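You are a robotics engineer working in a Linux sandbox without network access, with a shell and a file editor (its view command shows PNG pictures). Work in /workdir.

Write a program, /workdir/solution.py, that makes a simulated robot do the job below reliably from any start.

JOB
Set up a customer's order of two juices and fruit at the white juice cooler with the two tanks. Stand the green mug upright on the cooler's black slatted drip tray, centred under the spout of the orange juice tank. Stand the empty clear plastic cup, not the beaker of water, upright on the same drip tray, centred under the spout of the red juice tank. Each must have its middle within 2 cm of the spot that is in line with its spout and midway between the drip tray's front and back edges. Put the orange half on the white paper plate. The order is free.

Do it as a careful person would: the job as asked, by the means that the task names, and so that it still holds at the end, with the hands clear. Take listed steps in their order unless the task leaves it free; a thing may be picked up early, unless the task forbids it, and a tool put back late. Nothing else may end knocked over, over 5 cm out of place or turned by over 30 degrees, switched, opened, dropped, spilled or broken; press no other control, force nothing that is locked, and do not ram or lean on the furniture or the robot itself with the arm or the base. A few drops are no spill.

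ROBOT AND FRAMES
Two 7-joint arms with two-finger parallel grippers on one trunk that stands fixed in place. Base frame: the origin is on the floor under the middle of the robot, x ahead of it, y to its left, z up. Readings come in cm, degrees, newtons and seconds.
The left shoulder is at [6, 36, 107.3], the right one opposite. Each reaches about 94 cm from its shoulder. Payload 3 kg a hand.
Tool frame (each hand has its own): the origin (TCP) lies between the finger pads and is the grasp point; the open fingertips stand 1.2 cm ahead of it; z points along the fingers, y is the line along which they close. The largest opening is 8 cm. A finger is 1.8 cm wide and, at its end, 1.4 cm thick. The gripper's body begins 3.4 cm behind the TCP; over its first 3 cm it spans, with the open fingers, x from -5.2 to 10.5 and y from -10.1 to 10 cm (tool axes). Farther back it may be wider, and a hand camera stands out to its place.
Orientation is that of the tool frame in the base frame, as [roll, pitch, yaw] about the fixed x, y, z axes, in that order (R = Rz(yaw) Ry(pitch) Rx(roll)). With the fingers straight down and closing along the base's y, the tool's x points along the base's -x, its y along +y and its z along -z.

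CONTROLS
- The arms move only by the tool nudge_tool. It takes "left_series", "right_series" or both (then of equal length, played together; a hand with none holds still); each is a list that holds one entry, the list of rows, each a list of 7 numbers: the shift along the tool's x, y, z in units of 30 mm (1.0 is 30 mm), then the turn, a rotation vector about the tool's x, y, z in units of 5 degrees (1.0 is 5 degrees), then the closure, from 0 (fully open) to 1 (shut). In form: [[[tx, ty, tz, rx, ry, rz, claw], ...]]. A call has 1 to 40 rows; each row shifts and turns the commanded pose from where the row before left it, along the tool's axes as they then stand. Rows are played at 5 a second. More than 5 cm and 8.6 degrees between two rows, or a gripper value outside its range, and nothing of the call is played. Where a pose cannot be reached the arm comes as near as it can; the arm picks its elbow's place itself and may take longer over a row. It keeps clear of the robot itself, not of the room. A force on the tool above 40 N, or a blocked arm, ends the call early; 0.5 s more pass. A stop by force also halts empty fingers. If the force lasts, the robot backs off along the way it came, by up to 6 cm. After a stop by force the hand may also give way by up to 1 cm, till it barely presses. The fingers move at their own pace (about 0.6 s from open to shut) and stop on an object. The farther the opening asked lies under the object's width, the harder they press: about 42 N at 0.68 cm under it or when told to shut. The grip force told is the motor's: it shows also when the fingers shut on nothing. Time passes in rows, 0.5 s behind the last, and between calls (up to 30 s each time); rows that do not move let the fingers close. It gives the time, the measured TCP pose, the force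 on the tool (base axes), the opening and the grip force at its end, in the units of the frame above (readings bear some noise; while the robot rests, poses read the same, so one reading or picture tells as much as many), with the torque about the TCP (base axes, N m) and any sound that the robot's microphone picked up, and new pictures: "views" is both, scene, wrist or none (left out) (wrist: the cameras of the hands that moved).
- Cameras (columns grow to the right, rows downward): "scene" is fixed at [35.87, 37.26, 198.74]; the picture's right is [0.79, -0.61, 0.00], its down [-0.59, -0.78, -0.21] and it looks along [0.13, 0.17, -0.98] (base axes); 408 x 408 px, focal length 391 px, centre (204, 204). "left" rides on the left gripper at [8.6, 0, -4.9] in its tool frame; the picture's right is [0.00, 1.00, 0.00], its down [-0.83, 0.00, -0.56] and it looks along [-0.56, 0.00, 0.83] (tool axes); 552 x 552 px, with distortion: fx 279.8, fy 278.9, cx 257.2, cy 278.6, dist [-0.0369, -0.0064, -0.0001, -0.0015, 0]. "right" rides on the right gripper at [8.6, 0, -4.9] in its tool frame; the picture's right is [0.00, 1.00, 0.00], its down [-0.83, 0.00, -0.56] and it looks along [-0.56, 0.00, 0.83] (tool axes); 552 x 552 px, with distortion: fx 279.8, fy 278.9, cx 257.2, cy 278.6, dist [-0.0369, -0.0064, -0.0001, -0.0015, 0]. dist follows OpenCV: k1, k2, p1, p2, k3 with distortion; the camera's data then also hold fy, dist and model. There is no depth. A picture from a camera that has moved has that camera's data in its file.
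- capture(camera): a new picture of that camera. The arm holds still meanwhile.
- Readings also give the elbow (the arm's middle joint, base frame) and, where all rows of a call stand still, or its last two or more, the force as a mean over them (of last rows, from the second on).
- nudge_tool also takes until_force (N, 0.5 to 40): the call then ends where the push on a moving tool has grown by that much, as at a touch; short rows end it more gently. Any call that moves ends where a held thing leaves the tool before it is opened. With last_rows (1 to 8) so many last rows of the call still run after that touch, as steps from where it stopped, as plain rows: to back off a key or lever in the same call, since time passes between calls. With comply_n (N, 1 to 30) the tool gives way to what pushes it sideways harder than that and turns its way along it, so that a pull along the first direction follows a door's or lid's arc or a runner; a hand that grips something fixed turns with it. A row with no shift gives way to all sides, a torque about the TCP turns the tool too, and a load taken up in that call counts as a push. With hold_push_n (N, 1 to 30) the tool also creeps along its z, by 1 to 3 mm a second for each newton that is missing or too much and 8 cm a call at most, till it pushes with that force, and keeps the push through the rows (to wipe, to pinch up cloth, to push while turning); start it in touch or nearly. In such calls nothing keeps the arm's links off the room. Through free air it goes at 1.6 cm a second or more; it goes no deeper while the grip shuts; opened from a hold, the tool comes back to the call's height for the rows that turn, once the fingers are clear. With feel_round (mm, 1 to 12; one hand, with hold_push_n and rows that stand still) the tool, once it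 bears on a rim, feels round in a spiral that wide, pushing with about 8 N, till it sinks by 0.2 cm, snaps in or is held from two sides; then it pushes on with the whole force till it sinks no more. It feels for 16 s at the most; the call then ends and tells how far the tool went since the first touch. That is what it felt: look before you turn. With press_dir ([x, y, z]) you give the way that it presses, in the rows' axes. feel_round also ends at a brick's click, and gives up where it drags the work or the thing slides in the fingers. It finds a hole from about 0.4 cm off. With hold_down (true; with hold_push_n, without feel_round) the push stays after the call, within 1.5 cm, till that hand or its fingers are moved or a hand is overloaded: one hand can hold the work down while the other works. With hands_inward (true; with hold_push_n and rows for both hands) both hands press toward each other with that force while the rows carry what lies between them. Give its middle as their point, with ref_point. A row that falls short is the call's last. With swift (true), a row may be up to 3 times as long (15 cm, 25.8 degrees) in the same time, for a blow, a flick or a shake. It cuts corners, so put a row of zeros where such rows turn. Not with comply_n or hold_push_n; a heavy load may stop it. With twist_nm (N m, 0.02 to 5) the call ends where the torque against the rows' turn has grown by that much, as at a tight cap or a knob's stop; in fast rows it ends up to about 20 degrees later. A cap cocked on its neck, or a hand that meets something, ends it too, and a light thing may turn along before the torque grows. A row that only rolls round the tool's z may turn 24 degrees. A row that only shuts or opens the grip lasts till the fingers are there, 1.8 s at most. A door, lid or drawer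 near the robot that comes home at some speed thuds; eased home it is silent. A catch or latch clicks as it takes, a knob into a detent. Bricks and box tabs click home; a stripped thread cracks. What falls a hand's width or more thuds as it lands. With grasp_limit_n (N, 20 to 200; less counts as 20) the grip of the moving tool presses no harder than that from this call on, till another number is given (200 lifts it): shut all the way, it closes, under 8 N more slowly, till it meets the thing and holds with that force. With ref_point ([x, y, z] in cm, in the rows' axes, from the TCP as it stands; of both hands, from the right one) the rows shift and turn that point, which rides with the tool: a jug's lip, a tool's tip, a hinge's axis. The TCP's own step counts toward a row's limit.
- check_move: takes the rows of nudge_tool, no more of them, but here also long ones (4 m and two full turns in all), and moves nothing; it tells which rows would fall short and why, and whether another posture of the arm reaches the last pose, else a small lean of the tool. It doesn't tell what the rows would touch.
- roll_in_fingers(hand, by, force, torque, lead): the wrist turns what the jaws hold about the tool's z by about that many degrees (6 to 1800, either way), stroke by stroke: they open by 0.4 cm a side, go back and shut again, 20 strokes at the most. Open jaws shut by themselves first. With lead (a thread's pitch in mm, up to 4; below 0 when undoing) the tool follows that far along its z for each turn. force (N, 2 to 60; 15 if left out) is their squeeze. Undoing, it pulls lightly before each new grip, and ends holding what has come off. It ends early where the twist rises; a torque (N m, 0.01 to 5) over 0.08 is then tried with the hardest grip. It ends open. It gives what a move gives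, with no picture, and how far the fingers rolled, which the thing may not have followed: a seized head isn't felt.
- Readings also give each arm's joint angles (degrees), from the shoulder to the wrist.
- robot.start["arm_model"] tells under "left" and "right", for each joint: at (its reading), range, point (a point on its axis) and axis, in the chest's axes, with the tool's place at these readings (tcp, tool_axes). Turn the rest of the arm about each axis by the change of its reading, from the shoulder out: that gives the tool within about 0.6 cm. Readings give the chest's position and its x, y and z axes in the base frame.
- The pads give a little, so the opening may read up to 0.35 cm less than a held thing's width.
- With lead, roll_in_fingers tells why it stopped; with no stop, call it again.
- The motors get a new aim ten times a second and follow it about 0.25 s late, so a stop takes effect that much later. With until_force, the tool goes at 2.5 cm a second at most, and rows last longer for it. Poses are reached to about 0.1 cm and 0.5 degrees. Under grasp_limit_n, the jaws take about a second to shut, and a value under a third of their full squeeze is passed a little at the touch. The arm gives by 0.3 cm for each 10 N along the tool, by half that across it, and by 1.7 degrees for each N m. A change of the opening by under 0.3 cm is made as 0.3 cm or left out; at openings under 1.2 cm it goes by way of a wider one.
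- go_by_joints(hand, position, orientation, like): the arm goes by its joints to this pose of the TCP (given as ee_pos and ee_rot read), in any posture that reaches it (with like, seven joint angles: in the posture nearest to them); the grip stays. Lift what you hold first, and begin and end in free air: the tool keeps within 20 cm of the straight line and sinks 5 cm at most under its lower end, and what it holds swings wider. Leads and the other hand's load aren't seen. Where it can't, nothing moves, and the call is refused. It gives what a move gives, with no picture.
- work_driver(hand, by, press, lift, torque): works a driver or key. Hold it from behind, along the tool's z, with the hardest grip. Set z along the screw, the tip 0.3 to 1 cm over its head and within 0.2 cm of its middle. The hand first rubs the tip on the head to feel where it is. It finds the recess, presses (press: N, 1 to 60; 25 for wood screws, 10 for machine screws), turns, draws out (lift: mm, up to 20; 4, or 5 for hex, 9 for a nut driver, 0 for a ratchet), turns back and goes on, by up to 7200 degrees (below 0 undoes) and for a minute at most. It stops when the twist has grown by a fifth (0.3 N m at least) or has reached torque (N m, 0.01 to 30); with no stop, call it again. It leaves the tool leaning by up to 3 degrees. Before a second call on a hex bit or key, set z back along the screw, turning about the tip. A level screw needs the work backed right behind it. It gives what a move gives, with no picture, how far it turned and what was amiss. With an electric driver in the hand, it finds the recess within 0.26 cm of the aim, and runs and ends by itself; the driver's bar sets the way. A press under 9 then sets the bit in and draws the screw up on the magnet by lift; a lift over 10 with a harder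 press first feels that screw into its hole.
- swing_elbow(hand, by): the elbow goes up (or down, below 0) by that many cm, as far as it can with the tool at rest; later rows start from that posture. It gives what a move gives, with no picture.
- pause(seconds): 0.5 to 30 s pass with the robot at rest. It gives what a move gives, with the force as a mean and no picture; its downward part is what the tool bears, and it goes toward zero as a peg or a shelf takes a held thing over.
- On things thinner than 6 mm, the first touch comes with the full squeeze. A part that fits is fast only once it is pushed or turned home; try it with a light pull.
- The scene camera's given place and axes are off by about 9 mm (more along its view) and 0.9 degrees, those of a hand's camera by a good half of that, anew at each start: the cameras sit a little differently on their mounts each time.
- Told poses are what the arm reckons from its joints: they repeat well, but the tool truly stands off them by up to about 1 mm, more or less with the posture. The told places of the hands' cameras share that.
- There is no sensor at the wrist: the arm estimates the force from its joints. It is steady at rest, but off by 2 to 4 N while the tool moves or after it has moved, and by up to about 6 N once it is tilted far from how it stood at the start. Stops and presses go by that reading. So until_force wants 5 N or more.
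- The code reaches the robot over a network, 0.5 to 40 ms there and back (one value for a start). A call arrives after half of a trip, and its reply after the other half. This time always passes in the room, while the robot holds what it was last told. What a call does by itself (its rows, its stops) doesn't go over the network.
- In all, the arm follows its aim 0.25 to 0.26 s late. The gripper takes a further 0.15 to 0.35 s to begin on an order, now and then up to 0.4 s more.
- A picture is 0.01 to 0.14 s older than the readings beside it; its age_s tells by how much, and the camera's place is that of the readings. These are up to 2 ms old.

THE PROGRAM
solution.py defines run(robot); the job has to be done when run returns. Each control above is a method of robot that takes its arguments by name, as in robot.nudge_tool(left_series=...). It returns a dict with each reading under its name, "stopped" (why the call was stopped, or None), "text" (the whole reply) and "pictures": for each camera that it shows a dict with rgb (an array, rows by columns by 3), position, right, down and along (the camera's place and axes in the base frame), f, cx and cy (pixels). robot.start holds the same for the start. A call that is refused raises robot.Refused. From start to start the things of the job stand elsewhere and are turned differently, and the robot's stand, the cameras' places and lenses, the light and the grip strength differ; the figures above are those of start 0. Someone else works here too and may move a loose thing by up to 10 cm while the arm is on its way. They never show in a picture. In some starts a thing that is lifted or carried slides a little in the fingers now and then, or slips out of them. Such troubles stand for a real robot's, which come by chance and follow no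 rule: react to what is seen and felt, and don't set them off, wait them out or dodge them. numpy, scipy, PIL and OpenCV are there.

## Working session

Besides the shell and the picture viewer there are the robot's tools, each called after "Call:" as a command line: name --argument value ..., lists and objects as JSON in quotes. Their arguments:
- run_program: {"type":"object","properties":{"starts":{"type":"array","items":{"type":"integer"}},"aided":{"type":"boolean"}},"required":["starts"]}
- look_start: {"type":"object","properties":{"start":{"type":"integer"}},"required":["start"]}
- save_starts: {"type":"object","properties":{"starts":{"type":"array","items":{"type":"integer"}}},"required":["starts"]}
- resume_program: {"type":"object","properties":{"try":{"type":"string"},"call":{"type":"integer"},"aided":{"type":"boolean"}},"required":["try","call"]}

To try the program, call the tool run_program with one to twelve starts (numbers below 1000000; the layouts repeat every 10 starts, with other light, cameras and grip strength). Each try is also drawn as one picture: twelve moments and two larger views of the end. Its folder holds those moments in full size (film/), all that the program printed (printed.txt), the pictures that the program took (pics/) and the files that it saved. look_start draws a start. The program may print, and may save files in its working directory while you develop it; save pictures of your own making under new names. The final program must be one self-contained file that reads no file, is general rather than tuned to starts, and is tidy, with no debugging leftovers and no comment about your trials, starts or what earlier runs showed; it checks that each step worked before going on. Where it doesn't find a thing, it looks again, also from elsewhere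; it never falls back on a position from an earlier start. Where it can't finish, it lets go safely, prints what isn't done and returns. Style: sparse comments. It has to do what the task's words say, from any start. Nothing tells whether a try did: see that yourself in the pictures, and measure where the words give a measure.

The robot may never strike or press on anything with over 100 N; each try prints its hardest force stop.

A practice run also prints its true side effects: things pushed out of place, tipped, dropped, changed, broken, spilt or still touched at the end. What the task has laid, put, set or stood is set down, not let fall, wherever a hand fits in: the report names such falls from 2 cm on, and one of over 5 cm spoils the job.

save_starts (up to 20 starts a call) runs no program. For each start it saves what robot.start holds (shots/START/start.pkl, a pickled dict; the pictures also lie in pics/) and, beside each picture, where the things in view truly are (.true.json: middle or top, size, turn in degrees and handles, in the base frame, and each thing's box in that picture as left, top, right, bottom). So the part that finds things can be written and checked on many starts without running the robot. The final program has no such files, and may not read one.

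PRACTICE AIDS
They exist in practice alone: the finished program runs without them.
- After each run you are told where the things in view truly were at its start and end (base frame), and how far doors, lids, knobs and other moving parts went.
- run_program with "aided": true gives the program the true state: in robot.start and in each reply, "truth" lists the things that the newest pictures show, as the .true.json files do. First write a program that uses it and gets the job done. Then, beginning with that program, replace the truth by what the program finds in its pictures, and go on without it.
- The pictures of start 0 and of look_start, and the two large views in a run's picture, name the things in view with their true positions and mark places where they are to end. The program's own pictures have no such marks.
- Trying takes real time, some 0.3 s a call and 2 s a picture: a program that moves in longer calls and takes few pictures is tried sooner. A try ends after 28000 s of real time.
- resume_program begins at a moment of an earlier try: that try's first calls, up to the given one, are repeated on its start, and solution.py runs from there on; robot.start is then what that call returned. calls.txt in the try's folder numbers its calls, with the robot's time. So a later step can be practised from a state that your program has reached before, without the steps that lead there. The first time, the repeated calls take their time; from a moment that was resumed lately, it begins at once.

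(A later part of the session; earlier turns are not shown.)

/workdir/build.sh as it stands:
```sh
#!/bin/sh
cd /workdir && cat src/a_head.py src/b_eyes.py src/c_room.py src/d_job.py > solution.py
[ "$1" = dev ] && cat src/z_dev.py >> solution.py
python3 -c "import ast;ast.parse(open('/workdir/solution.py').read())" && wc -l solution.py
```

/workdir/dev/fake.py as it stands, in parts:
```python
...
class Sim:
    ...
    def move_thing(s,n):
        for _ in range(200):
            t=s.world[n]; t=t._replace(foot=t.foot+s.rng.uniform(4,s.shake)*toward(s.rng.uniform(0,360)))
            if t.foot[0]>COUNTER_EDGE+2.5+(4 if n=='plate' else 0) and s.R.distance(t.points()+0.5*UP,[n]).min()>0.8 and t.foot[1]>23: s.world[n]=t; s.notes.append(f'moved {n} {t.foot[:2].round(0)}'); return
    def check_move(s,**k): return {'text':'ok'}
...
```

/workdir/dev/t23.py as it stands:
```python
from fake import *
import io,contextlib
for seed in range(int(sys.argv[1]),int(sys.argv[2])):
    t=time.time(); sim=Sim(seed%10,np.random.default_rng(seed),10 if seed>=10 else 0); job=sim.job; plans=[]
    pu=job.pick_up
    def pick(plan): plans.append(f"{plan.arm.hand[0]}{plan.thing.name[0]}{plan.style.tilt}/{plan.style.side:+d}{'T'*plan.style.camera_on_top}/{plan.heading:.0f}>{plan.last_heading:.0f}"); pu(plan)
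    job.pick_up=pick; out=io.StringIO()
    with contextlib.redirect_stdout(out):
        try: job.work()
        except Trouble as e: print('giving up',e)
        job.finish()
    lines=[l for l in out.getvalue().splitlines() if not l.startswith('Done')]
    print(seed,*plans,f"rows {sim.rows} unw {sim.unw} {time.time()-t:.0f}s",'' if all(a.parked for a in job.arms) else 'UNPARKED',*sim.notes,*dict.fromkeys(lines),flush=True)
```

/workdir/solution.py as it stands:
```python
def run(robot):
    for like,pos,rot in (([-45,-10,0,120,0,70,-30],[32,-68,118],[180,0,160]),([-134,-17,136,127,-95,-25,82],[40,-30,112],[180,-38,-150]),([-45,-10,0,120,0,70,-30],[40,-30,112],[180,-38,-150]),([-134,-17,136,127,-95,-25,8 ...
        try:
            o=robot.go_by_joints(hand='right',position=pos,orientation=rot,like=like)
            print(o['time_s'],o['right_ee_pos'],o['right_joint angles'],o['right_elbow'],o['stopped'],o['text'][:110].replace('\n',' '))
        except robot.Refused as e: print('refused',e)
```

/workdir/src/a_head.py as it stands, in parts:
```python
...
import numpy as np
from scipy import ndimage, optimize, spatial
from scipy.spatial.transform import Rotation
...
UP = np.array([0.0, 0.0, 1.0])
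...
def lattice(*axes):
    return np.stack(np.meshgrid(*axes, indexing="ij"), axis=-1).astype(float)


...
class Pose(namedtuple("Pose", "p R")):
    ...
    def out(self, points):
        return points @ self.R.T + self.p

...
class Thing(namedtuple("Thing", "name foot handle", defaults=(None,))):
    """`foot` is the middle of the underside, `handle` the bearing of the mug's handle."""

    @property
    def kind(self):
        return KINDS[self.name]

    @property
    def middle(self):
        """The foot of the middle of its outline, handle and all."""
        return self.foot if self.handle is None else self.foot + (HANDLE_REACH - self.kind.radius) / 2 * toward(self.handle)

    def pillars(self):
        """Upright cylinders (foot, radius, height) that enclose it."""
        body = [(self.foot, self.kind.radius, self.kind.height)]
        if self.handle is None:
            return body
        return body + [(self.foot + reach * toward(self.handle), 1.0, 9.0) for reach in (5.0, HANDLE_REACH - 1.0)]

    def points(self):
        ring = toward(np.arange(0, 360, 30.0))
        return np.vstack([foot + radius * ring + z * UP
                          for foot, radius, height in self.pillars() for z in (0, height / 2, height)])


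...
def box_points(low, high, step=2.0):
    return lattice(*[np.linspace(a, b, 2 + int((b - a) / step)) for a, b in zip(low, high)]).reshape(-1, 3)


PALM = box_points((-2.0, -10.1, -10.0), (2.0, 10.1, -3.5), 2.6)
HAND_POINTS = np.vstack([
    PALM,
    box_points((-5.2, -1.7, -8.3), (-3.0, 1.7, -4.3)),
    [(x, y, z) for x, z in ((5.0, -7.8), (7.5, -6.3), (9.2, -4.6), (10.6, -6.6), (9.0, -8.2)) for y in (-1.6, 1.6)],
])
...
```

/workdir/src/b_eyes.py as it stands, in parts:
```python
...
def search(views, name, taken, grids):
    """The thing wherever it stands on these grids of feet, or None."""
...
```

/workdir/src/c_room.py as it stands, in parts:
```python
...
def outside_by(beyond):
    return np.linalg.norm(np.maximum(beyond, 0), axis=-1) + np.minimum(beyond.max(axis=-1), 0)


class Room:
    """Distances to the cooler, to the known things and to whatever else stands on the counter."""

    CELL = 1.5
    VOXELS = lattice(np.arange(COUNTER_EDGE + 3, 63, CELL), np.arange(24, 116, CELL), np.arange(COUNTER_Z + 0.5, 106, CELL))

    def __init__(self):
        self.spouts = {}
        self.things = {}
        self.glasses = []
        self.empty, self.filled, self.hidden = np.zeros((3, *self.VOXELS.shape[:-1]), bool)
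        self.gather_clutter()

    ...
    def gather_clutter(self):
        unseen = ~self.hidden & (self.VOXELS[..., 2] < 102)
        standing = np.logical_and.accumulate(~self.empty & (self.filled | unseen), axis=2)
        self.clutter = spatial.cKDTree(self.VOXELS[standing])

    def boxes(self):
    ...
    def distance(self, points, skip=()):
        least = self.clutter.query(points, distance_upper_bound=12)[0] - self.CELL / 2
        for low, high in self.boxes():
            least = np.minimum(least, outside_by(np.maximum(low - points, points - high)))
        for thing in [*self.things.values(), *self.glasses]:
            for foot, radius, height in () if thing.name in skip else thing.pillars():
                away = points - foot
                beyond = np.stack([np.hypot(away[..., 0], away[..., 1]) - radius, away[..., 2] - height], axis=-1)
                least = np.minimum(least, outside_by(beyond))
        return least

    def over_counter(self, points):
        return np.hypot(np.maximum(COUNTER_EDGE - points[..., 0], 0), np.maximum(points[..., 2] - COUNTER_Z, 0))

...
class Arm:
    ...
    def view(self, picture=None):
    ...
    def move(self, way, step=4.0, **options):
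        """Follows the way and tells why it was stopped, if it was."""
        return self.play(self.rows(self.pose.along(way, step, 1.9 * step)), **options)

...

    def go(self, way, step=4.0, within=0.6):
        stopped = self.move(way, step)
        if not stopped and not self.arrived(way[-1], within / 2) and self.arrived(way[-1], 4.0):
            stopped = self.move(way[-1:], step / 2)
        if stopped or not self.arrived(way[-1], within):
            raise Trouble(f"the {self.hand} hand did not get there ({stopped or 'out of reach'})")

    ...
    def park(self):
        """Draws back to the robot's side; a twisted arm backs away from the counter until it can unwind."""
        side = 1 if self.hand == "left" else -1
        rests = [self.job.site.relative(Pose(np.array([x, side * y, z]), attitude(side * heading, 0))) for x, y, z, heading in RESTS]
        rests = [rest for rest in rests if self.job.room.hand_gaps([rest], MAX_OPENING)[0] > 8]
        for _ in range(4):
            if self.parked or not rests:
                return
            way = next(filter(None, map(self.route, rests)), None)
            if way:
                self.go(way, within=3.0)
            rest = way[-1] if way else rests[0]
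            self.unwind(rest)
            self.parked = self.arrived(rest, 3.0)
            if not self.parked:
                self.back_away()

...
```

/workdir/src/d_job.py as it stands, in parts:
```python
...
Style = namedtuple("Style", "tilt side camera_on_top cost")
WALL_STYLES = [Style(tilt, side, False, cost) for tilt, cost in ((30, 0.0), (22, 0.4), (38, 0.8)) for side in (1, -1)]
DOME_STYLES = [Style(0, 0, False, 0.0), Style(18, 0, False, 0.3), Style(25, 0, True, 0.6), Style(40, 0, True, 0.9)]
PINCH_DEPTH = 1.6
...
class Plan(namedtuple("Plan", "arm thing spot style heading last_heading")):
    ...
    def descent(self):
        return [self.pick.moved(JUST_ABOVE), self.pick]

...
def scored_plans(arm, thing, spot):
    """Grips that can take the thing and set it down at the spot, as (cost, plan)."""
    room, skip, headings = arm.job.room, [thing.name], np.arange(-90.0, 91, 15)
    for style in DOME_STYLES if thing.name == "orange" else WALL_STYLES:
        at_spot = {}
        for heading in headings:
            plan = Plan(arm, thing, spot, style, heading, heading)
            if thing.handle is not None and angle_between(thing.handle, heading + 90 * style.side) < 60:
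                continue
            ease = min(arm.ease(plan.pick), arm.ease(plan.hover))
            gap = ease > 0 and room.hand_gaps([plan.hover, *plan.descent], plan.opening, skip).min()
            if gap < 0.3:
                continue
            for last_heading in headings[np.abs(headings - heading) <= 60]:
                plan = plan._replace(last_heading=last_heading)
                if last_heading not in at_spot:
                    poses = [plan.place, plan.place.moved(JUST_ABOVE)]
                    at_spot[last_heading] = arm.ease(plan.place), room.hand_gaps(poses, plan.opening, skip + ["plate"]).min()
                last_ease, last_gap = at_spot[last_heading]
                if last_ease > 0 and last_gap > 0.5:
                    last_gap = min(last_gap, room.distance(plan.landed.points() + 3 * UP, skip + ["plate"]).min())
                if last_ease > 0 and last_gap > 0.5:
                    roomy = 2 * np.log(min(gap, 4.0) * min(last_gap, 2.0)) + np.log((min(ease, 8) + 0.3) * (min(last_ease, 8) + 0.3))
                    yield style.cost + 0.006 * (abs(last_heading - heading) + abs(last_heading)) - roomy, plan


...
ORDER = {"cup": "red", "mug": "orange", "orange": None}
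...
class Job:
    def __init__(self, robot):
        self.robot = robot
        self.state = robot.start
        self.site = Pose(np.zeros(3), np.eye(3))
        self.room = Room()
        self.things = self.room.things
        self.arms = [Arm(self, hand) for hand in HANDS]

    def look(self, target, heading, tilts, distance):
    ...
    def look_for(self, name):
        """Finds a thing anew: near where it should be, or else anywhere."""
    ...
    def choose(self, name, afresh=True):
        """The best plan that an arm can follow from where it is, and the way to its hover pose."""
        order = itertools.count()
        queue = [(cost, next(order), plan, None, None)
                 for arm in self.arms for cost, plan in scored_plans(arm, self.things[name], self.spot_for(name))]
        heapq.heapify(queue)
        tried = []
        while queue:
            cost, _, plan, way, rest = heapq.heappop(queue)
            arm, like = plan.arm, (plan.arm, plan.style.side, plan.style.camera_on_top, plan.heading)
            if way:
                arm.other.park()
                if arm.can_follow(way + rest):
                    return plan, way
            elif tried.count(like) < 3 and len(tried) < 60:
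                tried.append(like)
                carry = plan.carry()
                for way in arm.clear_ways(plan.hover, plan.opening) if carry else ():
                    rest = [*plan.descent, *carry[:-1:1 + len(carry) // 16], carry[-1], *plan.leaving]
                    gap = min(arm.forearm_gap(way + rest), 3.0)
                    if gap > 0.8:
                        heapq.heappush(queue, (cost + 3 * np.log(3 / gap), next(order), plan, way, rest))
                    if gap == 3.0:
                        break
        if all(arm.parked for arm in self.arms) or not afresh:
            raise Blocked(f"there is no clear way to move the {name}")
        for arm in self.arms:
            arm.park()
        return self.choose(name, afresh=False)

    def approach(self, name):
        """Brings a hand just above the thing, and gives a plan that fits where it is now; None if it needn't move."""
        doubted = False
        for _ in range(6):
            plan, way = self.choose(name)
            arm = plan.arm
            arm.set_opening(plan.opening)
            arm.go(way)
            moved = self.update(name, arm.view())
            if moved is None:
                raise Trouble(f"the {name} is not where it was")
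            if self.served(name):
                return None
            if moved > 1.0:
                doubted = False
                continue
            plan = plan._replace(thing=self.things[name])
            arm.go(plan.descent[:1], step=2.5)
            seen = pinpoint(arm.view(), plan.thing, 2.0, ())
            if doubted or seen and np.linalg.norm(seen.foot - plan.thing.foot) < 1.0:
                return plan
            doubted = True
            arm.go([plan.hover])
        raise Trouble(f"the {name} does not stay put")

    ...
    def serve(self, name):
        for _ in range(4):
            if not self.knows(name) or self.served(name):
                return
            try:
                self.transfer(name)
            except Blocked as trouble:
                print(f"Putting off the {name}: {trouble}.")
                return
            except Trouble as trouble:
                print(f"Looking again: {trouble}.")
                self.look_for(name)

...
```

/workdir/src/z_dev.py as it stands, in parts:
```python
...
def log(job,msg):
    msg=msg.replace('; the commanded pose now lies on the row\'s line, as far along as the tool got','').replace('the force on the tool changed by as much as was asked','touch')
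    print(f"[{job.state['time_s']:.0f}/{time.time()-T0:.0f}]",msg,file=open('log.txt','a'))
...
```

View /workdir/dev/v.png

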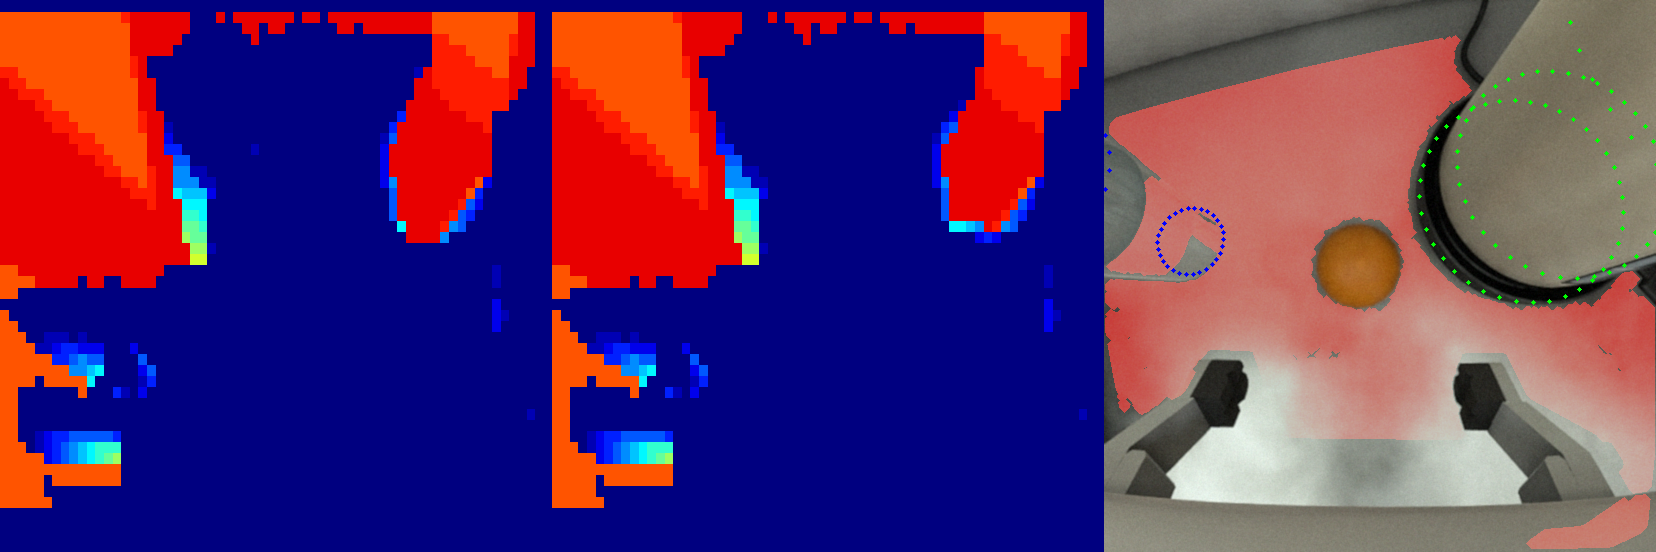

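```bash
cd /workdir && python3 - <<'EOF'
p='src/a_head.py'; s=open(p).read()
s=s.replace('''PALM = box_points((-2.0, -10.1, -10.0), (2.0, 10.1, -3.5), 2.6)
HAND_POINTS = np.vstack([
    PALM,
''','''HAND_POINTS = np.vstack([
    box_points((-2.0, -9.2, -10.0), (2.0, 9.2, -3.5), 2.6),
    lattice((-1.0, 1.0), (-10.1, 10.1), (-10.0, -7.8, -5.6, -3.5)).reshape(-1, 3),
''').replace("from scipy import ndimage, optimize, spatial","from scipy import ndimage, optimize")
open(p,'w').write(s)
p='src/c_room.py'; s=open(p).read()
s=s.replace('''    CELL = 1.5
''','''    CELL, BORDER = 1.5, 9
''')
s=s.replace('''        self.clutter = spatial.cKDTree(self.VOXELS[standing])
''','''        standing = np.pad(standing, ((self.BORDER, self.BORDER), (self.BORDER, self.BORDER), (0, self.BORDER)))
        cells = np.where(standing, 0.5 - ndimage.distance_transform_edt(standing), ndimage.distance_transform_edt(~standing) - 0.5)
        self.clutter = self.CELL * cells
''')
s=s.replace('''        least = self.clutter.query(points, distance_upper_bound=12)[0] - self.CELL / 2
''','''        cells = (points - self.VOXELS[0, 0, 0]) / self.CELL + (self.BORDER, self.BORDER, 0)
        least = ndimage.map_coordinates(self.clutter, np.moveaxis(cells, -1, 0), order=1, mode="nearest")
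        least = np.minimum(least, from_things(points, self.glasses)) + self.slack
''')
s=s.replace(s[s.index("        for thing in [*self.things.values(), *self.glasses]:\n            for foot"):s.index("    def over_counter")],
'''        return np.minimum(least, from_things(points, [thing for thing in self.things.values() if thing.name not in skip]))

''')
s=s.replace('''class Room:
''','''def from_things(points, things):
    least = np.full(points.shape[:-1], np.inf)
    for foot, radius, height in (pillar for thing in things for pillar in thing.pillars()):
        away = points - foot
        beyond = np.stack([np.hypot(away[..., 0], away[..., 1]) - radius, away[..., 2] - height], axis=-1)
        least = np.minimum(least, outside_by(beyond))
    return least


class Room:
''')
s=s.replace("        self.glasses = []\n        self.empty","        self.glasses = []\n        self.slack = 0.0\n        self.empty")
s=s.replace('''    def go(self, way, step=4.0, within=0.6):
        stopped = self.move(way, step)
''','''    def go(self, way, step=4.0, within=0.6, **options):
        stopped = self.move(way, step, **options)
''').replace("stopped = self.move(way[-1:], step / 2)","stopped = self.move(way[-1:], step / 2, **options)")
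open(p,'w').write(s)
p='src/d_job.py'; s=open(p).read()
s=s.replace("Style(40, 0, True, 0.9)]","Style(38, 0, True, 0.9),\n               Style(46, 0, True, 1.3)]")
s=s.replace("room, skip, headings = arm.job.room, [thing.name], np.arange(-90.0, 91, 15)","room, skip = arm.job.room, [thing.name]\n    headings = np.arange(-90.0, 91, 7.5 if thing.name == \"orange\" or room.slack else 15)")
s=s.replace("arm.go(plan.descent[:1], step=2.5)","self.grips.append(plan.grip)\n            arm.go(plan.descent[:1], step=1.0, until_force=9)")
s=s.replace('''    @property
    def pick(self):''','''    @property
    def grip(self):
        return self.thing.name, self.arm, self.style.side, self.style.camera_on_top, self.heading

    @property
    def pick(self):''')
s=s.replace('''            arm, like = plan.arm, (plan.arm, plan.style.side, plan.style.camera_on_top, plan.heading)
''','''            arm = plan.arm
''').replace("tried.count(like) < 3","tried.count(plan.grip) < 3").replace("tried.append(like)","tried.append(plan.grip)")
s=s.replace("queue = [(cost, next(order), plan, None, None)","queue = [(cost + self.grips.count(plan.grip), next(order), plan, None, None)")
s=s.replace("        self.things = self.room.things\n","        self.things = self.room.things\n        self.grips = []\n")
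s=s.replace('''                print(f"Putting off the {name}: {trouble}.")
''','''                print(f"Putting off the {name}: {trouble}.")
                self.look_for(name)
                self.room.slack = min(self.room.slack + 0.5, 1.5)
''')
s=s.replace("        for _ in range(4):\n            try:\n                for name in ORDER","        for _ in range(5):\n            try:\n                for name in ORDER")
open(p,'w').write(s)
p='dev/fake.py'; s=open(p).read()
s=s.replace("and t.foot[1]>23:","and t.foot[1]>23 and np.linalg.norm(s.job.site.out(t.foot+1.7*UP)-(6,36,107.3))<92.7:")
open(p,'w').write(s)
EOF
cd dev; export OMP_NUM_THREADS=1; (python3 t23.py 0 60 > /tmp/a.txt 2>&1 &); python3 t23.py 60 120 > /tmp/b.txt; sleep 20; head -10 /tmp/a.txt; cat /tmp/a.txt /tmp/b.txt | grep -E "Not done|UNPARK|SHORT|far unw|no view|no front|Error|again|over|Putting" | cut -c1-250
```

```text
0 lc30/+1/0>15 lm30/+1/15>30 lo0/+0/8>0 rows 381 unw 1 4s 
1 rc30/+1/15>15 rm30/+1/30>30 lo25/+0T/8>0 rows 462 unw 4 4s 
2 lc30/+1/15>15 lm30/+1/15>30 lo18/+0/0>0 rows 381 unw 2 4s 
3 rc30/+1/15>15 lm30/+1/0>15 lo25/+0T/-8>-8 rows 486 unw 4 4s 
4 rc30/+1/15>15 lm30/-1/-75>-45 lo25/+0T/-30>-30 rows 468 unw 3 5s 
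5 rc30/+1/15>15 lm30/+1/15>30 lo46/+0T/-30>-22 rows 461 unw 4 4s 
6 rc30/-1/-75>-15 lm30/+1/15>30 lo18/+0/0>0 rows 444 unw 5 4s 
7 rc30/-1/-60>-15 lm30/+1/15>30 lo0/+0/22>22 rows 435 unw 3 5s 
8 rc30/-1/0>-15 lm30/+1/15>15 lo0/+0/0>0 rows 435 unw 4 4s 
9 rc30/+1/-15>15 lm30/+1/30>30 lo25/+0T/30>0 rows 454 unw 5 5s 
```

```bash
cd /workdir && sed -i 's/spatial.cKDTree/None/' src/z_dev.py && ./build.sh dev && cat > dev/summ.py <<'EOF'
import sys,glob,re
for d in sorted(glob.glob(f'/workdir/runs/{sys.argv[1]}_*')):
    L=open(d+'/log.txt').read().splitlines(); out=[]
    for l in L:
        m=re.search(r'pick_up\(<(\w)\w+ (\w+) .*?\((\d+), (-?\d), (\w)\w+\) (\S+?)\.\d->(\S+?)\.\d>\) ->',l)
        if m: out.append(f"{m[1]}:{m[2]} {m[3]}/{m[4]}{'T'*(m[5]=='T')} {m[6]}>{m[7]}")
        m=re.search(r'update\((\w+), view(\d+).*?-> (\S+)',l)
        if m and (m[3]=='None' or float(m[3])>1): out.append(f"[{m[1]} v{m[2]} moved {m[3]}]")
        if 'TROUBLE' in l and not re.search(r'transfer\(|look_for\(',l): out.append('!!'+l.split('TROUBLE')[1][:110])
        if 'passed its limit' in l and 'TROUBLE' not in l: out.append('!!FORCE')
        if 'Traceback' in l: out.append('CRASH '+L[-2])
    print(d.split('/')[-1],'|'.join(out),'checks',sum('  check ' in l for l in L),'unw',sum('UNWIND' in l for l in L),L[-1][:60])
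EOF
```

```text
1373 solution.py
```

Call:
run_program --starts '[40,42,43,44,45,46,47,48,49,51]' --aided true

```text
start 40: the program ran to its end; ended at 139 s after 71 calls; force stops 0; side effects: none; picture: runs/009_start40/film.png
truly, at the start (base frame, cm): mug middle [53.8, 70.5, 84.7], turned -45.0 degrees; left juice cooler drip tray top [62.6, 45.6, 84.2], turned -45.0 degrees; clear drink cup middle [52.2, 55.2, 84.8], turned 37.0 degrees; right juice cooler drip tray top [76.7, 31.5, 84.2], turned -45.0 degrees; orange half middle [40.9, 103.0, 81.7], turned -91.0 degrees; paper plate middle [25.7, 87.3, 80.9], turned -85.0 degrees; left juice cooler paddle middle [65.4, 48.5, 103.6], turned to -0.0 degrees (shut 0.0, open 22.0); right juice cooler paddle middle [79.6, 34.3, 103.6], turned to -0.0 degrees (shut 0.0, open 22.0)
truly, at the end (base frame, cm): mug middle [63.1, 45.6, 88.9], turned -28.0 degrees; left juice cooler drip tray top [62.6, 45.6, 84.2], turned -45.0 degrees; clear drink cup middle [76.8, 31.3, 89.0], turned 46.0 degrees; right juice cooler drip tray top [76.7, 31.5, 84.2], turned -45.0 degrees; orange half middle [25.7, 87.4, 82.1], turned -99.0 degrees; paper plate middle [25.7, 87.3, 80.9], turned -85.0 degrees; left juice cooler paddle middle [65.4, 48.5, 103.6], turned to -0.0 degrees (shut 0.0, open 22.0)
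truly, parts that move: left juice cooler paddle turns from 0 (shut) to 22 (open) degrees: -0 at the start, -0 to -0 on the way, -0 at the end; right juice cooler paddle turns from 0 (shut) to 22 (open) degrees: -0 at the start, -0 to -0 on the way, -0 at the end; kettle lid turns from 0 (shut) to 82 (open) degrees: -0 at the start, -0 to -0 on the way, -0 at the end; kettle switch turns from 0 (shut) to 14 (open) degrees: 0 at the start, 0 to 0 on the way, 0 at the end; bun steamer power switch turns from -24 (shut) to 24 (open) degrees: -24 at the start, -24 to -24 on the way, -24 at the end; bun steamer door turns from 0 (shut) to 110 (open) degrees: 0 at the start, 0 to 0 on the way, 0 at the end; fourth cardboard box right flap turns from -90 (shut) to 60 (open) degrees: 5 at the start, 5 to 5 on the way, 5 at the end
Done: the cup is under the red juice's spout.
Done: the mug is under the orange juice's spout.
Done: the orange is on the plate.

start 42: the program ran to its end; ended at 141 s after 69 calls; force stops 0; side effects: none; picture: runs/009_start42/film.png
truly, at the start (base frame, cm): mug middle [49.1, 71.9, 84.7], turned -45.0 degrees; left juice cooler drip tray top [62.6, 45.6, 84.2], turned -45.0 degrees; clear drink cup middle [49.5, 52.2, 84.8], turned 43.0 degrees; right juice cooler drip tray top [76.7, 31.5, 84.2], turned -45.0 degrees; orange half middle [42.3, 103.5, 81.7], turned 167.0 degrees; paper plate middle [18.5, 94.9, 80.9], turned 88.0 degrees; left juice cooler paddle middle [65.4, 48.5, 103.6], turned to -0.0 degrees (shut 0.0, open 22.0); teaspoon middle [65.8, 77.1, 80.7], turned -135.0 degrees
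truly, at the end (base frame, cm): mug middle [63.2, 45.4, 88.9], turned -29.0 degrees; left juice cooler drip tray top [62.6, 45.6, 84.2], turned -45.0 degrees; clear drink cup middle [76.8, 31.4, 89.0], turned 41.0 degrees; right juice cooler drip tray top [76.7, 31.5, 84.2], turned -45.0 degrees; left juice cooler paddle middle [65.4, 48.5, 103.6], turned to -0.0 degrees (shut 0.0, open 22.0)
truly, parts that move: left juice cooler paddle turns from 0 (shut) to 22 (open) degrees: -0 at the start, -0 to -0 on the way, -0 at the end; right juice cooler paddle turns from 0 (shut) to 22 (open) degrees: -0 at the start, -0 to -0 on the way, -0 at the end; kettle lid turns from 0 (shut) to 82 (open) degrees: -0 at the start, -0 to -0 on the way, -0 at the end; kettle switch turns from 0 (shut) to 14 (open) degrees: 0 at the start, 0 to 0 on the way, 0 at the end; bun steamer power switch turns from -24 (shut) to 24 (open) degrees: -24 at the start, -24 to -24 on the way, -24 at the end; bun steamer door turns from 0 (shut) to 110 (open) degrees: 0 at the start, 0 to 0 on the way, 0 at the end; fourth cardboard box front flap turns from -90 (shut) to 60 (open) degrees: 6 at the start, 6 to 6 on the way, 6 at the end; fourth cardboard box right flap turns from -90 (shut) to 60 (open) degrees: 5 at the start, 5 to 5 on the way, 5 at the end
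Done: the cup is under the red juice's spout.
Done: the mug is under the orange juice's spout.
Done: the orange is on the plate.

start 43: the program ran to its end; ended at 188 s after 93 calls; force stops 0; side effects: none; picture: runs/009_start43/film.png
truly, at the start (base frame, cm): mug middle [83.6, 3.3, 84.7], turned -90.0 degrees; left juice cooler drip tray top [71.5, -17.0, 84.2], turned -90.0 degrees; clear drink cup middle [68.0, 12.1, 84.8], turned 11.0 degrees; right juice cooler drip tray top [71.5, -37.0, 84.2], turned -90.0 degrees; orange half middle [90.2, 16.2, 81.7], turned -12.0 degrees; paper plate middle [75.4, 43.8, 80.9], turned 73.0 degrees; left juice cooler paddle middle [75.5, -17.0, 103.6], turned to -0.0 degrees (shut 0.0, open 22.0); right juice cooler paddle middle [75.5, -37.0, 103.6], turned to -0.0 degrees (shut 0.0, open 22.0)
truly, at the end (base frame, cm): mug middle [71.8, -17.5, 88.9], turned -72.0 degrees; left juice cooler drip tray top [71.5, -17.0, 84.2], turned -90.0 degrees; clear drink cup middle [71.6, -37.0, 89.0], turned 14.0 degrees; right juice cooler drip tray top [71.5, -37.0, 84.2], turned -90.0 degrees; orange half middle [75.6, 43.8, 82.1], turned -12.0 degrees; paper plate middle [75.4, 43.8, 80.9], turned 73.0 degrees
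truly, parts that move: left juice cooler paddle turns from 0 (shut) to 22 (open) degrees: -0 at the start, -0 to -0 on the way, -0 at the end; right juice cooler paddle turns from 0 (shut) to 22 (open) degrees: -0 at the start, -0 to -0 on the way, -0 at the end; kettle switch turns from 0 (shut) to 14 (open) degrees: 0 at the start, 0 to 0 on the way, 0 at the end; kettle lid turns from 0 (shut) to 82 (open) degrees: -0 at the start, -0 to -0 on the way, -0 at the end; bun steamer power switch turns from -24 (shut) to 24 (open) degrees: -24 at the start, -24 to -24 on the way, -24 at the end; bun steamer door turns from 0 (shut) to 110 (open) degrees: 0 at the start, 0 to 0 on the way, 0 at the end
Done: the cup is under the red juice's spout.
Done: the mug is under the orange juice's spout.
Done: the orange is on the plate.

start 44: the program ran to its end; ended at 255 s after 128 calls; force stops 0; side effects: none; picture: runs/009_start44/film.png
truly, at the start (base frame, cm): mug middle [67.5, -11.2, 84.7], turned -90.0 degrees; left juice cooler drip tray top [56.5, -27.0, 84.2], turned -90.0 degrees; clear drink cup middle [55.7, -10.6, 84.8], turned 88.0 degrees; right juice cooler drip tray top [56.5, -47.0, 84.2], turned -90.0 degrees; orange half middle [89.1, 18.7, 81.7], turned -17.0 degrees; paper plate middle [60.5, 14.3, 80.9], turned 173.0 degrees; left juice cooler paddle middle [60.6, -27.0, 103.6], turned to -0.0 degrees (shut 0.0, open 22.0); right juice cooler paddle middle [60.6, -47.0, 103.6], turned to -0.0 degrees (shut 0.0, open 22.0); kettle lid middle [97.1, 3.5, 101.5], turned to -0.0 degrees (shut 0.0, open 82.0); kettle switch middle [87.3, -1.7, 83.8], turned to 0.0 degrees (shut 0.0, open 14.0); teaspoon middle [81.0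, -7.0, 80.7], turned -180.0 degrees; kettle middle [97.0, 0.7, 91.4], turned -90.0 degrees; kettle base middle [97.0, 3.8, 81.1], turned -90.0 degrees
truly, at the end (base frame, cm): mug middle [56.6, -27.9, 88.9], turned -60.0 degrees; left juice cooler drip tray top [56.5, -27.0, 84.2], turned -90.0 degrees; clear drink cup middle [56.3, -46.9, 89.0], turned 101.0 degrees; right juice cooler drip tray top [56.5, -47.0, 84.2], turned -90.0 degrees; orange half middle [96.0, 20.7, 81.7], turned -16.0 degrees; paper plate middle [60.5, 14.3, 80.9], turned 173.0 degrees; right juice cooler paddle middle [60.6, -47.0, 103.6], turned to -0.0 degrees (shut 0.0, open 22.0); sponge middle [58.0, 65.0, 81.6]
truly, parts that move: left juice cooler paddle turns from 0 (shut) to 22 (open) degrees: -0 at the start, -0 to -0 on the way, -0 at the end; right juice cooler paddle turns from 0 (shut) to 22 (open) degrees: -0 at the start, -0 to -0 on the way, -0 at the end; kettle lid turns from 0 (shut) to 82 (open) degrees: -0 at the start, -0 to -0 on the way, -0 at the end; kettle switch turns from 0 (shut) to 14 (open) degrees: 0 at the start, 0 to 0 on the way, 0 at the end; bun steamer power switch turns from -24 (shut) to 24 (open) degrees: -24 at the start, -24 to -24 on the way, -24 at the end; bun steamer door turns from 0 (shut) to 110 (open) degrees: 0 at the start, 0 to 0 on the way, 0 at the end
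Putting off the orange: there is no clear way to move the orange.
Putting off the orange: there is no clear way to move the orange.
Putting off the orange: there is no clear way to move the orange.
Putting off the orange: there is no clear way to move the orange.
Putting off the orange: there is no clear way to move the orange.
Done: the cup is under the red juice's spout.
Done: the mug is under the orange juice's spout.
Not done: the orange is not on the plate.

start 45: the program ran to its end; ended at 199 s after 98 calls; force stops 0; side effects: none; picture: runs/009_start45/film.png
truly, at the start (base frame, cm): mug middle [59.8, 13.0, 84.7], turned -90.0 degrees; left juice cooler drip tray top [56.5, -17.0, 84.2], turned -90.0 degrees; clear drink cup middle [55.4, -2.0, 84.8], turned -103.0 degrees; right juice cooler drip tray top [56.5, -37.0, 84.2], turned -90.0 degrees; orange half middle [94.7, 28.6, 81.7], turned 113.0 degrees; paper plate middle [64.3, 47.7, 80.9], turned 129.0 degrees; left juice cooler paddle middle [60.6, -17.0, 103.6], turned to -0.0 degrees (shut 0.0, open 22.0); right juice cooler paddle middle [60.6, -37.0, 103.6], turned to -0.0 degrees (shut 0.0, open 22.0)
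truly, at the end (base frame, cm): mug middle [57.3, -17.7, 88.9], turned -71.0 degrees; left juice cooler drip tray top [56.5, -17.0, 84.2], turned -90.0 degrees; clear drink cup middle [56.9, -37.3, 89.0], turned -104.0 degrees; right juice cooler drip tray top [56.5, -37.0, 84.2], turned -90.0 degrees; orange half middle [64.6, 47.9, 82.1], turned 112.0 degrees; paper plate middle [64.3, 47.7, 80.9], turned 129.0 degrees; right juice cooler paddle middle [60.6, -37.0, 103.6], turned to -0.0 degrees (shut 0.0, open 22.0)
truly, parts that move: left juice cooler paddle turns from 0 (shut) to 22 (open) degrees: -0 at the start, -0 to -0 on the way, -0 at the end; right juice cooler paddle turns from 0 (shut) to 22 (open) degrees: -0 at the start, -0 to -0 on the way, -0 at the end; kettle lid turns from 0 (shut) to 82 (open) degrees: -0 at the start, -0 to -0 on the way, -0 at the end; kettle switch turns from 0 (shut) to 14 (open) degrees: 0 at the start, 0 to 0 on the way, 0 at the end; bun steamer power switch turns from -24 (shut) to 24 (open) degrees: -24 at the start, -24 to -24 on the way, -24 at the end; bun steamer door turns from 0 (shut) to 110 (open) degrees: 0 at the start, 0 to 0 on the way, 0 at the end
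Looking again: the way for the orange is too tight.
Looking again: the way for the orange is too tight.
Done: the cup is under the red juice's spout.
Done: the mug is under the orange juice's spout.
Done: the orange is on the plate.

start 46: the program ran to its end; ended at 164 s after 77 calls; force stops 0; side effects: none; picture: runs/009_start46/film.png
truly, at the start (base frame, cm): mug middle [67.9, 17.1, 84.7], turned -90.0 degrees; left juice cooler drip tray top [56.5, -17.0, 84.2], turned -90.0 degrees; clear drink cup middle [64.8, 1.2, 84.8], turned -176.0 degrees; right juice cooler drip tray top [56.5, -37.0, 84.2], turned -90.0 degrees; orange half middle [83.4, 29.0, 81.7], turned -15.0 degrees; paper plate middle [60.9, 39.5, 80.9], turned 104.0 degrees; left juice cooler paddle middle [60.5, -17.0, 103.6], turned to -0.0 degrees (shut 0.0, open 22.0); right juice cooler paddle middle [60.5, -37.0, 103.6], turned to -0.0 degrees (shut 0.0, open 22.0); kettle lid middle [97.1, 13.5, 101.5], turned to -0.0 degrees (shut 0.0, open 82.0); teaspoon middle [81.0, 3.0, 80.7], turned -180.0 degrees
truly, at the end (base frame, cm): mug middle [56.5, -17.7, 88.9], turned -73.0 degrees; left juice cooler drip tray top [56.5, -17.0, 84.2], turned -90.0 degrees; clear drink cup middle [56.3, -37.3, 89.0], turned -113.0 degrees; right juice cooler drip tray top [56.5, -37.0, 84.2], turned -90.0 degrees; orange half middle [61.4, 39.5, 82.1], turned -15.0 degrees; paper plate middle [60.9, 39.5, 80.9], turned 104.0 degrees; right juice cooler paddle middle [60.5, -37.0, 103.6], turned to -0.0 degrees (shut 0.0, open 22.0)
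truly, parts that move: left juice cooler paddle turns from 0 (shut) to 22 (open) degrees: -0 at the start, -0 to -0 on the way, -0 at the end; right juice cooler paddle turns from 0 (shut) to 22 (open) degrees: -0 at the start, -0 to -0 on the way, -0 at the end; kettle lid turns from 0 (shut) to 82 (open) degrees: -0 at the start, -0 to -0 on the way, -0 at the end; kettle switch turns from 0 (shut) to 14 (open) degrees: 0 at the start, 0 to 0 on the way, 0 at the end; bun steamer power switch turns from -24 (shut) to 24 (open) degrees: -24 at the start, -24 to -24 on the way, -24 at the end; bun steamer door turns from 0 (shut) to 110 (open) degrees: 0 at the start, 0 to 0 on the way, 0 at the end
Done: the cup is under the red juice's spout.
Done: the mug is under the orange juice's spout.
Done: the orange is on the plate.

start 47: the program ran to its end; ended at 616 s after 187 calls; force stops 0; side effects: none; picture: runs/009_start47/film.png
truly, at the start (base frame, cm): mug middle [42.1, 6.4, 84.7], turned -90.0 degrees; left juice cooler drip tray top [46.5, -27.0, 84.2], turned -90.0 degrees; clear drink cup middle [45.8, -11.7, 84.8], turned 173.0 degrees; right juice cooler drip tray top [46.5, -47.0, 84.2], turned -90.0 degrees; orange half middle [73.3, 24.0, 81.7], turned 27.0 degrees; paper plate middle [57.7, 41.7, 80.9], turned 98.0 degrees; left juice cooler paddle middle [50.5, -27.0, 103.6], turned to -0.0 degrees (shut 0.0, open 22.0); right juice cooler paddle middle [50.5, -47.0, 103.6], turned to -0.0 degrees (shut 0.0, open 22.0); kettle lid middle [87.1, 3.5, 101.5], turned to -0.0 degrees (shut 0.0, open 82.0); kettle switch middle [77.3, -1.7, 83.8], turned to 0.0 degrees (shut 0.0, open 14.0); water beaker middle [90.0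, 32.0, 86.0], turned -90.0 degrees; kettle middle [87.0, 0.7, 91.4], turned -90.0 degrees; teaspoon middle [71.0, -7.0, 80.7], turned -180.0 degrees; pau bun middle [59.4, 56.8, 81.9]; bun steamer power switch middle [69.9, 57.0, 83.1], turned to -24.0 degrees (shut -24.0, open 24.0); kettle base middle [87.0, 3.8, 81.1], turned -90.0 degrees
truly, at the end (base frame, cm): mug middle [46.7, -27.3, 88.9], turned -82.0 degrees; left juice cooler drip tray top [46.5, -27.0, 84.2], turned -90.0 degrees; clear drink cup middle [46.0, -11.3, 84.8], turned -166.0 degrees; right juice cooler drip tray top [46.5, -47.0, 84.2], turned -90.0 degrees; orange half middle [57.7, 41.5, 82.1], turned 27.0 degrees; paper plate middle [57.7, 41.7, 80.9], turned 98.0 degrees; right juice cooler paddle middle [50.5, -47.0, 103.6], turned to -0.0 degrees (shut 0.0, open 22.0); sponge middle [48.0, 65.0, 81.6]; bun steamer door middle [69.9, 69.2, 94.9], turned to 0.0 degrees (shut 0.0, open 110.0)
truly, parts that move: left juice cooler paddle turns from 0 (shut) to 22 (open) degrees: -0 at the start, -0 to -0 on the way, -0 at the end; right juice cooler paddle turns from 0 (shut) to 22 (open) degrees: -0 at the start, -0 to -0 on the way, -0 at the end; kettle lid turns from 0 (shut) to 82 (open) degrees: -0 at the start, -0 to -0 on the way, -0 at the end; kettle switch turns from 0 (shut) to 14 (open) degrees: 0 at the start, 0 to 0 on the way, 0 at the end; bun steamer power switch turns from -24 (shut) to 24 (open) degrees: -24 at the start, -24 to -24 on the way, -24 at the end; bun steamer door turns from 0 (shut) to 110 (open) degrees: 0 at the start, 0 to 0 on the way, 0 at the end
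Looking again: the cup could not be carried through (stopped in row 25 (right hand): the arm was blocked; the commanded pose is now the measured one).
Looking again: the cup could not be carried through (stopped in row 25 (right hand): the arm was blocked; the commanded pose is now the measured one).
Looking again: the cup could not be carried through (stopped in row 25 (right hand): the arm was blocked; the commanded pose is now the measured one).
Looking again: the cup could not be carried through (stopped in row 28 (right hand): the arm was blocked (forearm on something outside); the commanded pose is now the measured one).
Putting off the cup: there is no clear way to move the cup.
Putting off the cup: there is no clear way to move the cup.
Putting off the cup: there is no clear way to move the cup.
Putting off the cup: there is no clear way to move the cup.
Not done: the cup is not under the red juice's spout.
Done: the mug is under the orange juice's spout.
Done: the orange is on the plate.

start 48: the program ran to its end; ended at 264 s after 141 calls; force stops 1, the hardest at 40 N; side effects: none; picture: runs/009_start48/film.png
truly, at the start (base frame, cm): mug middle [83.7, 14.3, 84.7], turned -90.0 degrees; left juice cooler drip tray top [71.5, -12.0, 84.2], turned -90.0 degrees; clear drink cup middle [73.4, 14.9, 84.8], turned -84.0 degrees; right juice cooler drip tray top [71.5, -32.0, 84.2], turned -90.0 degrees; orange half middle [70.1, 31.4, 81.7], turned 32.0 degrees; paper plate middle [76.1, 51.9, 80.9], turned -48.0 degrees; left juice cooler paddle middle [75.6, -12.0, 103.6], turned to -0.0 degrees (shut 0.0, open 22.0); right juice cooler paddle middle [75.6, -32.0, 103.6], turned to -0.0 degrees (shut 0.0, open 22.0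)
truly, at the end (base frame, cm): mug middle [71.9, -12.7, 88.9], turned -87.0 degrees; left juice cooler drip tray top [71.5, -12.0, 84.2], turned -90.0 degrees; clear drink cup middle [72.2, -32.4, 89.0], turned -97.0 degrees; right juice cooler drip tray top [71.5, -32.0, 84.2], turned -90.0 degrees; orange half middle [75.9, 52.1, 82.1], turned 22.0 degrees; paper plate middle [76.1, 51.9, 80.9], turned -48.0 degrees
truly, parts that move: left juice cooler paddle turns from 0 (shut) to 22 (open) degrees: -0 at the start, -0 to -0 on the way, -0 at the end; right juice cooler paddle turns from 0 (shut) to 22 (open) degrees: -0 at the start, -0 to -0 on the way, -0 at the end; kettle switch turns from 0 (shut) to 14 (open) degrees: 0 at the start, 0 to 0 on the way, 0 at the end; kettle lid turns from 0 (shut) to 82 (open) degrees: -0 at the start, -0 to -0 on the way, -0 at the end; bun steamer power switch turns from -24 (shut) to 24 (open) degrees: -24 at the start, -24 to -24 on the way, -24 at the end; bun steamer door turns from 0 (shut) to 110 (open) degrees: 0 at the start, 0 to 0 on the way, 0 at the end
Putting off the mug: there is no clear way to move the mug.
Looking again: the orange could not be carried through (stopped in row 4 (left hand): the held thing left the tool; the commanded pose is now the measured one).
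Looking again: the right hand did not get there (stopped in row 2 (right hand): the force on the tool changed by as much as was asked; the commanded pose now lies on the row's line, as far along as the tool got).
Putting off the mug: there is no clear way to move the mug.
Done: the cup is under the red juice's spout.
Done: the mug is under the orange juice's spout.
Done: the orange is on the plate.

start 49: the program ran to its end; ended at 170 s after 82 calls; force stops 0; side effects: none; picture: runs/009_start49/film.png
truly, at the start (base frame, cm): mug middle [68.8, 29.1, 84.7], turned -90.0 degrees; left juice cooler drip tray top [66.5, -12.0, 84.2], turned -90.0 degrees; clear drink cup middle [68.7, 3.1, 84.8], turned 11.0 degrees; right juice cooler drip tray top [66.5, -32.0, 84.2], turned -90.0 degrees; orange half middle [90.5, 45.5, 81.7], turned -124.0 degrees; paper plate middle [75.1, 48.6, 80.9], turned -88.0 degrees; left juice cooler paddle middle [70.6, -12.0, 103.6], turned to -0.0 degrees (shut 0.0, open 22.0); right juice cooler paddle middle [70.6, -32.0, 103.6], turned to -0.0 degrees (shut 0.0, open 22.0)
truly, at the end (base frame, cm): mug middle [66.6, -12.5, 88.9], turned -76.0 degrees; left juice cooler drip tray top [66.5, -12.0, 84.2], turned -90.0 degrees; clear drink cup middle [66.4, -32.2, 89.0], turned 37.0 degrees; right juice cooler drip tray top [66.5, -32.0, 84.2], turned -90.0 degrees; orange half middle [75.0, 48.4, 82.1], turned -124.0 degrees; paper plate middle [75.1, 48.6, 80.9], turned -88.0 degrees
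truly, parts that move: left juice cooler paddle turns from 0 (shut) to 22 (open) degrees: -0 at the start, -0 to -0 on the way, -0 at the end; right juice cooler paddle turns from 0 (shut) to 22 (open) degrees: -0 at the start, -0 to -0 on the way, -0 at the end; kettle lid turns from 0 (shut) to 82 (open) degrees: -0 at the start, -0 to -0 on the way, -0 at the end; kettle switch turns from 0 (shut) to 14 (open) degrees: 0 at the start, 0 to 0 on the way, 0 at the end; bun steamer power switch turns from -24 (shut) to 24 (open) degrees: -24 at the start, -24 to -24 on the way, -24 at the end; bun steamer door turns from 0 (shut) to 110 (open) degrees: 0 at the start, 0 to 0 on the way, 0 at the end
Done: the cup is under the red juice's spout.
Done: the mug is under the orange juice's spout.
Done: the orange is on the plate.

start 51: the program ran to its end; ended at 168 s after 79 calls; force stops 0; side effects: none; picture: runs/009_start51/film.png
truly, at the start (base frame, cm): mug middle [57.0, 23.4, 84.7], turned -90.0 degrees; left juice cooler drip tray top [61.5, -22.0, 84.2], turned -90.0 degrees; clear drink cup middle [59.1, -0.7, 84.8], turned -81.0 degrees; right juice cooler drip tray top [61.5, -42.0, 84.2], turned -90.0 degrees; orange half middle [91.9, 34.5, 81.7], turned -134.0 degrees; paper plate middle [79.9, 15.7, 80.9], turned -12.0 degrees; left juice cooler paddle middle [65.5, -22.0, 103.6], turned to -0.0 degrees (shut 0.0, open 22.0)
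truly, at the end (base frame, cm): mug middle [61.7, -22.7, 88.9], turned -94.0 degrees; left juice cooler drip tray top [61.5, -22.0, 84.2], turned -90.0 degrees; clear drink cup middle [61.6, -42.1, 89.0], turned -87.0 degrees; right juice cooler drip tray top [61.5, -42.0, 84.2], turned -90.0 degrees; orange half middle [79.7, 15.3, 82.1], turned -149.0 degrees; paper plate middle [79.9, 15.7, 80.9], turned -12.0 degrees; right juice cooler paddle middle [65.5, -42.0, 103.6], turned to -0.0 degrees (shut 0.0, open 22.0)
truly, parts that move: left juice cooler paddle turns from 0 (shut) to 22 (open) degrees: -0 at the start, -0 to -0 on the way, -0 at the end; right juice cooler paddle turns from 0 (shut) to 22 (open) degrees: -0 at the start, -0 to -0 on the way, -0 at the end; kettle lid turns from 0 (shut) to 82 (open) degrees: -0 at the start, -0 to -0 on the way, -0 at the end; kettle switch turns from 0 (shut) to 14 (open) degrees: 0 at the start, 0 to 0 on the way, 0 at the end; bun steamer power switch turns from -24 (shut) to 24 (open) degrees: -24 at the start, -24 to -24 on the way, -24 at the end; bun steamer door turns from 0 (shut) to 110 (open) degrees: 0 at the start, 0 to 0 on the way, 0 at the end
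Done: the cup is under the red juice's spout.
Done: the mug is under the orange juice's spout.
Done: the orange is on the plate.
```

```bash
cd /workdir; python3 dev/summ.py 009
```

```text
009_start40 l:cup 30/1 0>15|l:mug 30/1 15>30|l:orange 0/0 7>0 checks 0 unw 1 [139/421] END cup 0.05 mug 1.30 orange 0.72
009_start42 l:cup 30/1 15>15|l:mug 30/1 15>30|l:orange 0/0 7>0 checks 0 unw 1 [141/416] END cup 0.30 mug 1.18 orange 0.81
009_start43 [cup v10 moved 5.23]|r:cup 30/-1 -15>-15|l:mug 30/1 0>15|l:orange 25/0T -7>-7|[plate v19 moved None] checks 0 unw 5 [188/551] END cup 0.11 mug 1.08 orange 0.49
009_start44 r:cup 30/1 0>15|l:mug 30/-1 -75>-45|[orange v16 moved 7.82]|!! there is no clear way to move the orange|!! there is no clear way to move the orange|!! there is no clear way to move the orange|!! there is no clear way to move the orange|!! there is no clear way to move the orange|!! there is no clear way to move the orange|!! there is no clear way to move the orange|!! there is no clear way to move the orange|!! there is no clear way to move the orange|!! there is no clear way to move the orange|!! there is no clear way to move the orange|!! there is no clear way to move the orange|!! there is no clear way to move the orange|!! there is no clear way to move the orange|!! there is no clear way to move the orange checks 0 unw 7 [255/730] END cup 0.21 mug 0.99 orange 35.88
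009_start45 r:cup 30/1 15>15|l:mug 30/1 15>30|[orange v19 moved 9.38]|l:orange 18/0 0>0|[plate v25 moved 1.14] checks 0 unw 3 [199/590] END cup 0.15 mug 1.00 orange 0.80
009_start46 r:cup 30/-1 -75>-15|l:mug 30/1 15>30|l:orange 18/0 0>0 checks 0 unw 3 [164/491] END cup 0.17 mug 1.26 orange 1.10
009_start47 r:cup 30/-1 -45>-15|!! the cup could not be carried through (stopped in row 25 (right hand): the arm was blocked; the commanded pose|r:cup 30/-1 -15>-15|!! the cup could not be carried through (stopped in row 25 (right hand): the arm was blocked; the commanded pose|r:cup 30/-1 -30>-15|!! the cup could not be carried through (stopped in row 25 (right hand): the arm was blocked; the commanded pose|r:cup 30/-1 -60>-15|!! the cup could not be carried through (stopped in row 28 (right hand): the arm was blocked (forearm on somethi|l:mug 30/1 15>15|l:orange 0/0 0>0|!! there is no clear way to move the cup|!! there is no clear way to move the cup|!! there is no clear way to move the cup|!! there is no clear way to move the cup|!! there is no clear way to move the cup|!! there is no clear way to move the cup|!! there is no clear way to move the cup|!! there is no clear way to move the cup|!! there is no clear way to move the cup|!! there is no clear way to move the cup|!! there is no clear way to move the cup|!! there is no clear way to move the cup checks 2 unw 2 [616/1816] END cup 35.81 mug 1.46 orange 0.68
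009_start48 r:cup 30/-1 0>-15|l:mug 30/1 15>15|[mug v13 moved 1.33]|!! there is no clear way to move the mug|!! there is no clear way to move the mug|!! there is no clear way to move the mug|l:orange 0/0 0>0|!!FORCE|!! the orange could not be carried through (stopped in row 4 (left hand): the held thing left the tool; the comm|l:orange 0/0 7>0|!! the right hand did not get there (stopped in row 2 (right hand): touch)|!! there is no clear way to move the mug|!! there is no clear way to move the mug|!! there is no clear way to move the mug|l:mug 38/1 22>22 checks 0 unw 4 [264/760] END cup 0.24 mug 1.15 orange 0.55
009_start49 r:cup 30/1 -15>15|l:mug 30/1 15>30|l:orange 25/0T 0>0|[plate v18 moved None] checks 0 unw 2 [170/497] END cup 0.07 mug 1.00 orange 0.49
009_start51 r:cup 30/1 15>15|r:mug 30/1 30>30|l:orange 25/0T 15>0 checks 0 unw 5 [168/494] END cup 0.20 mug 1.34 orange 0.78
```

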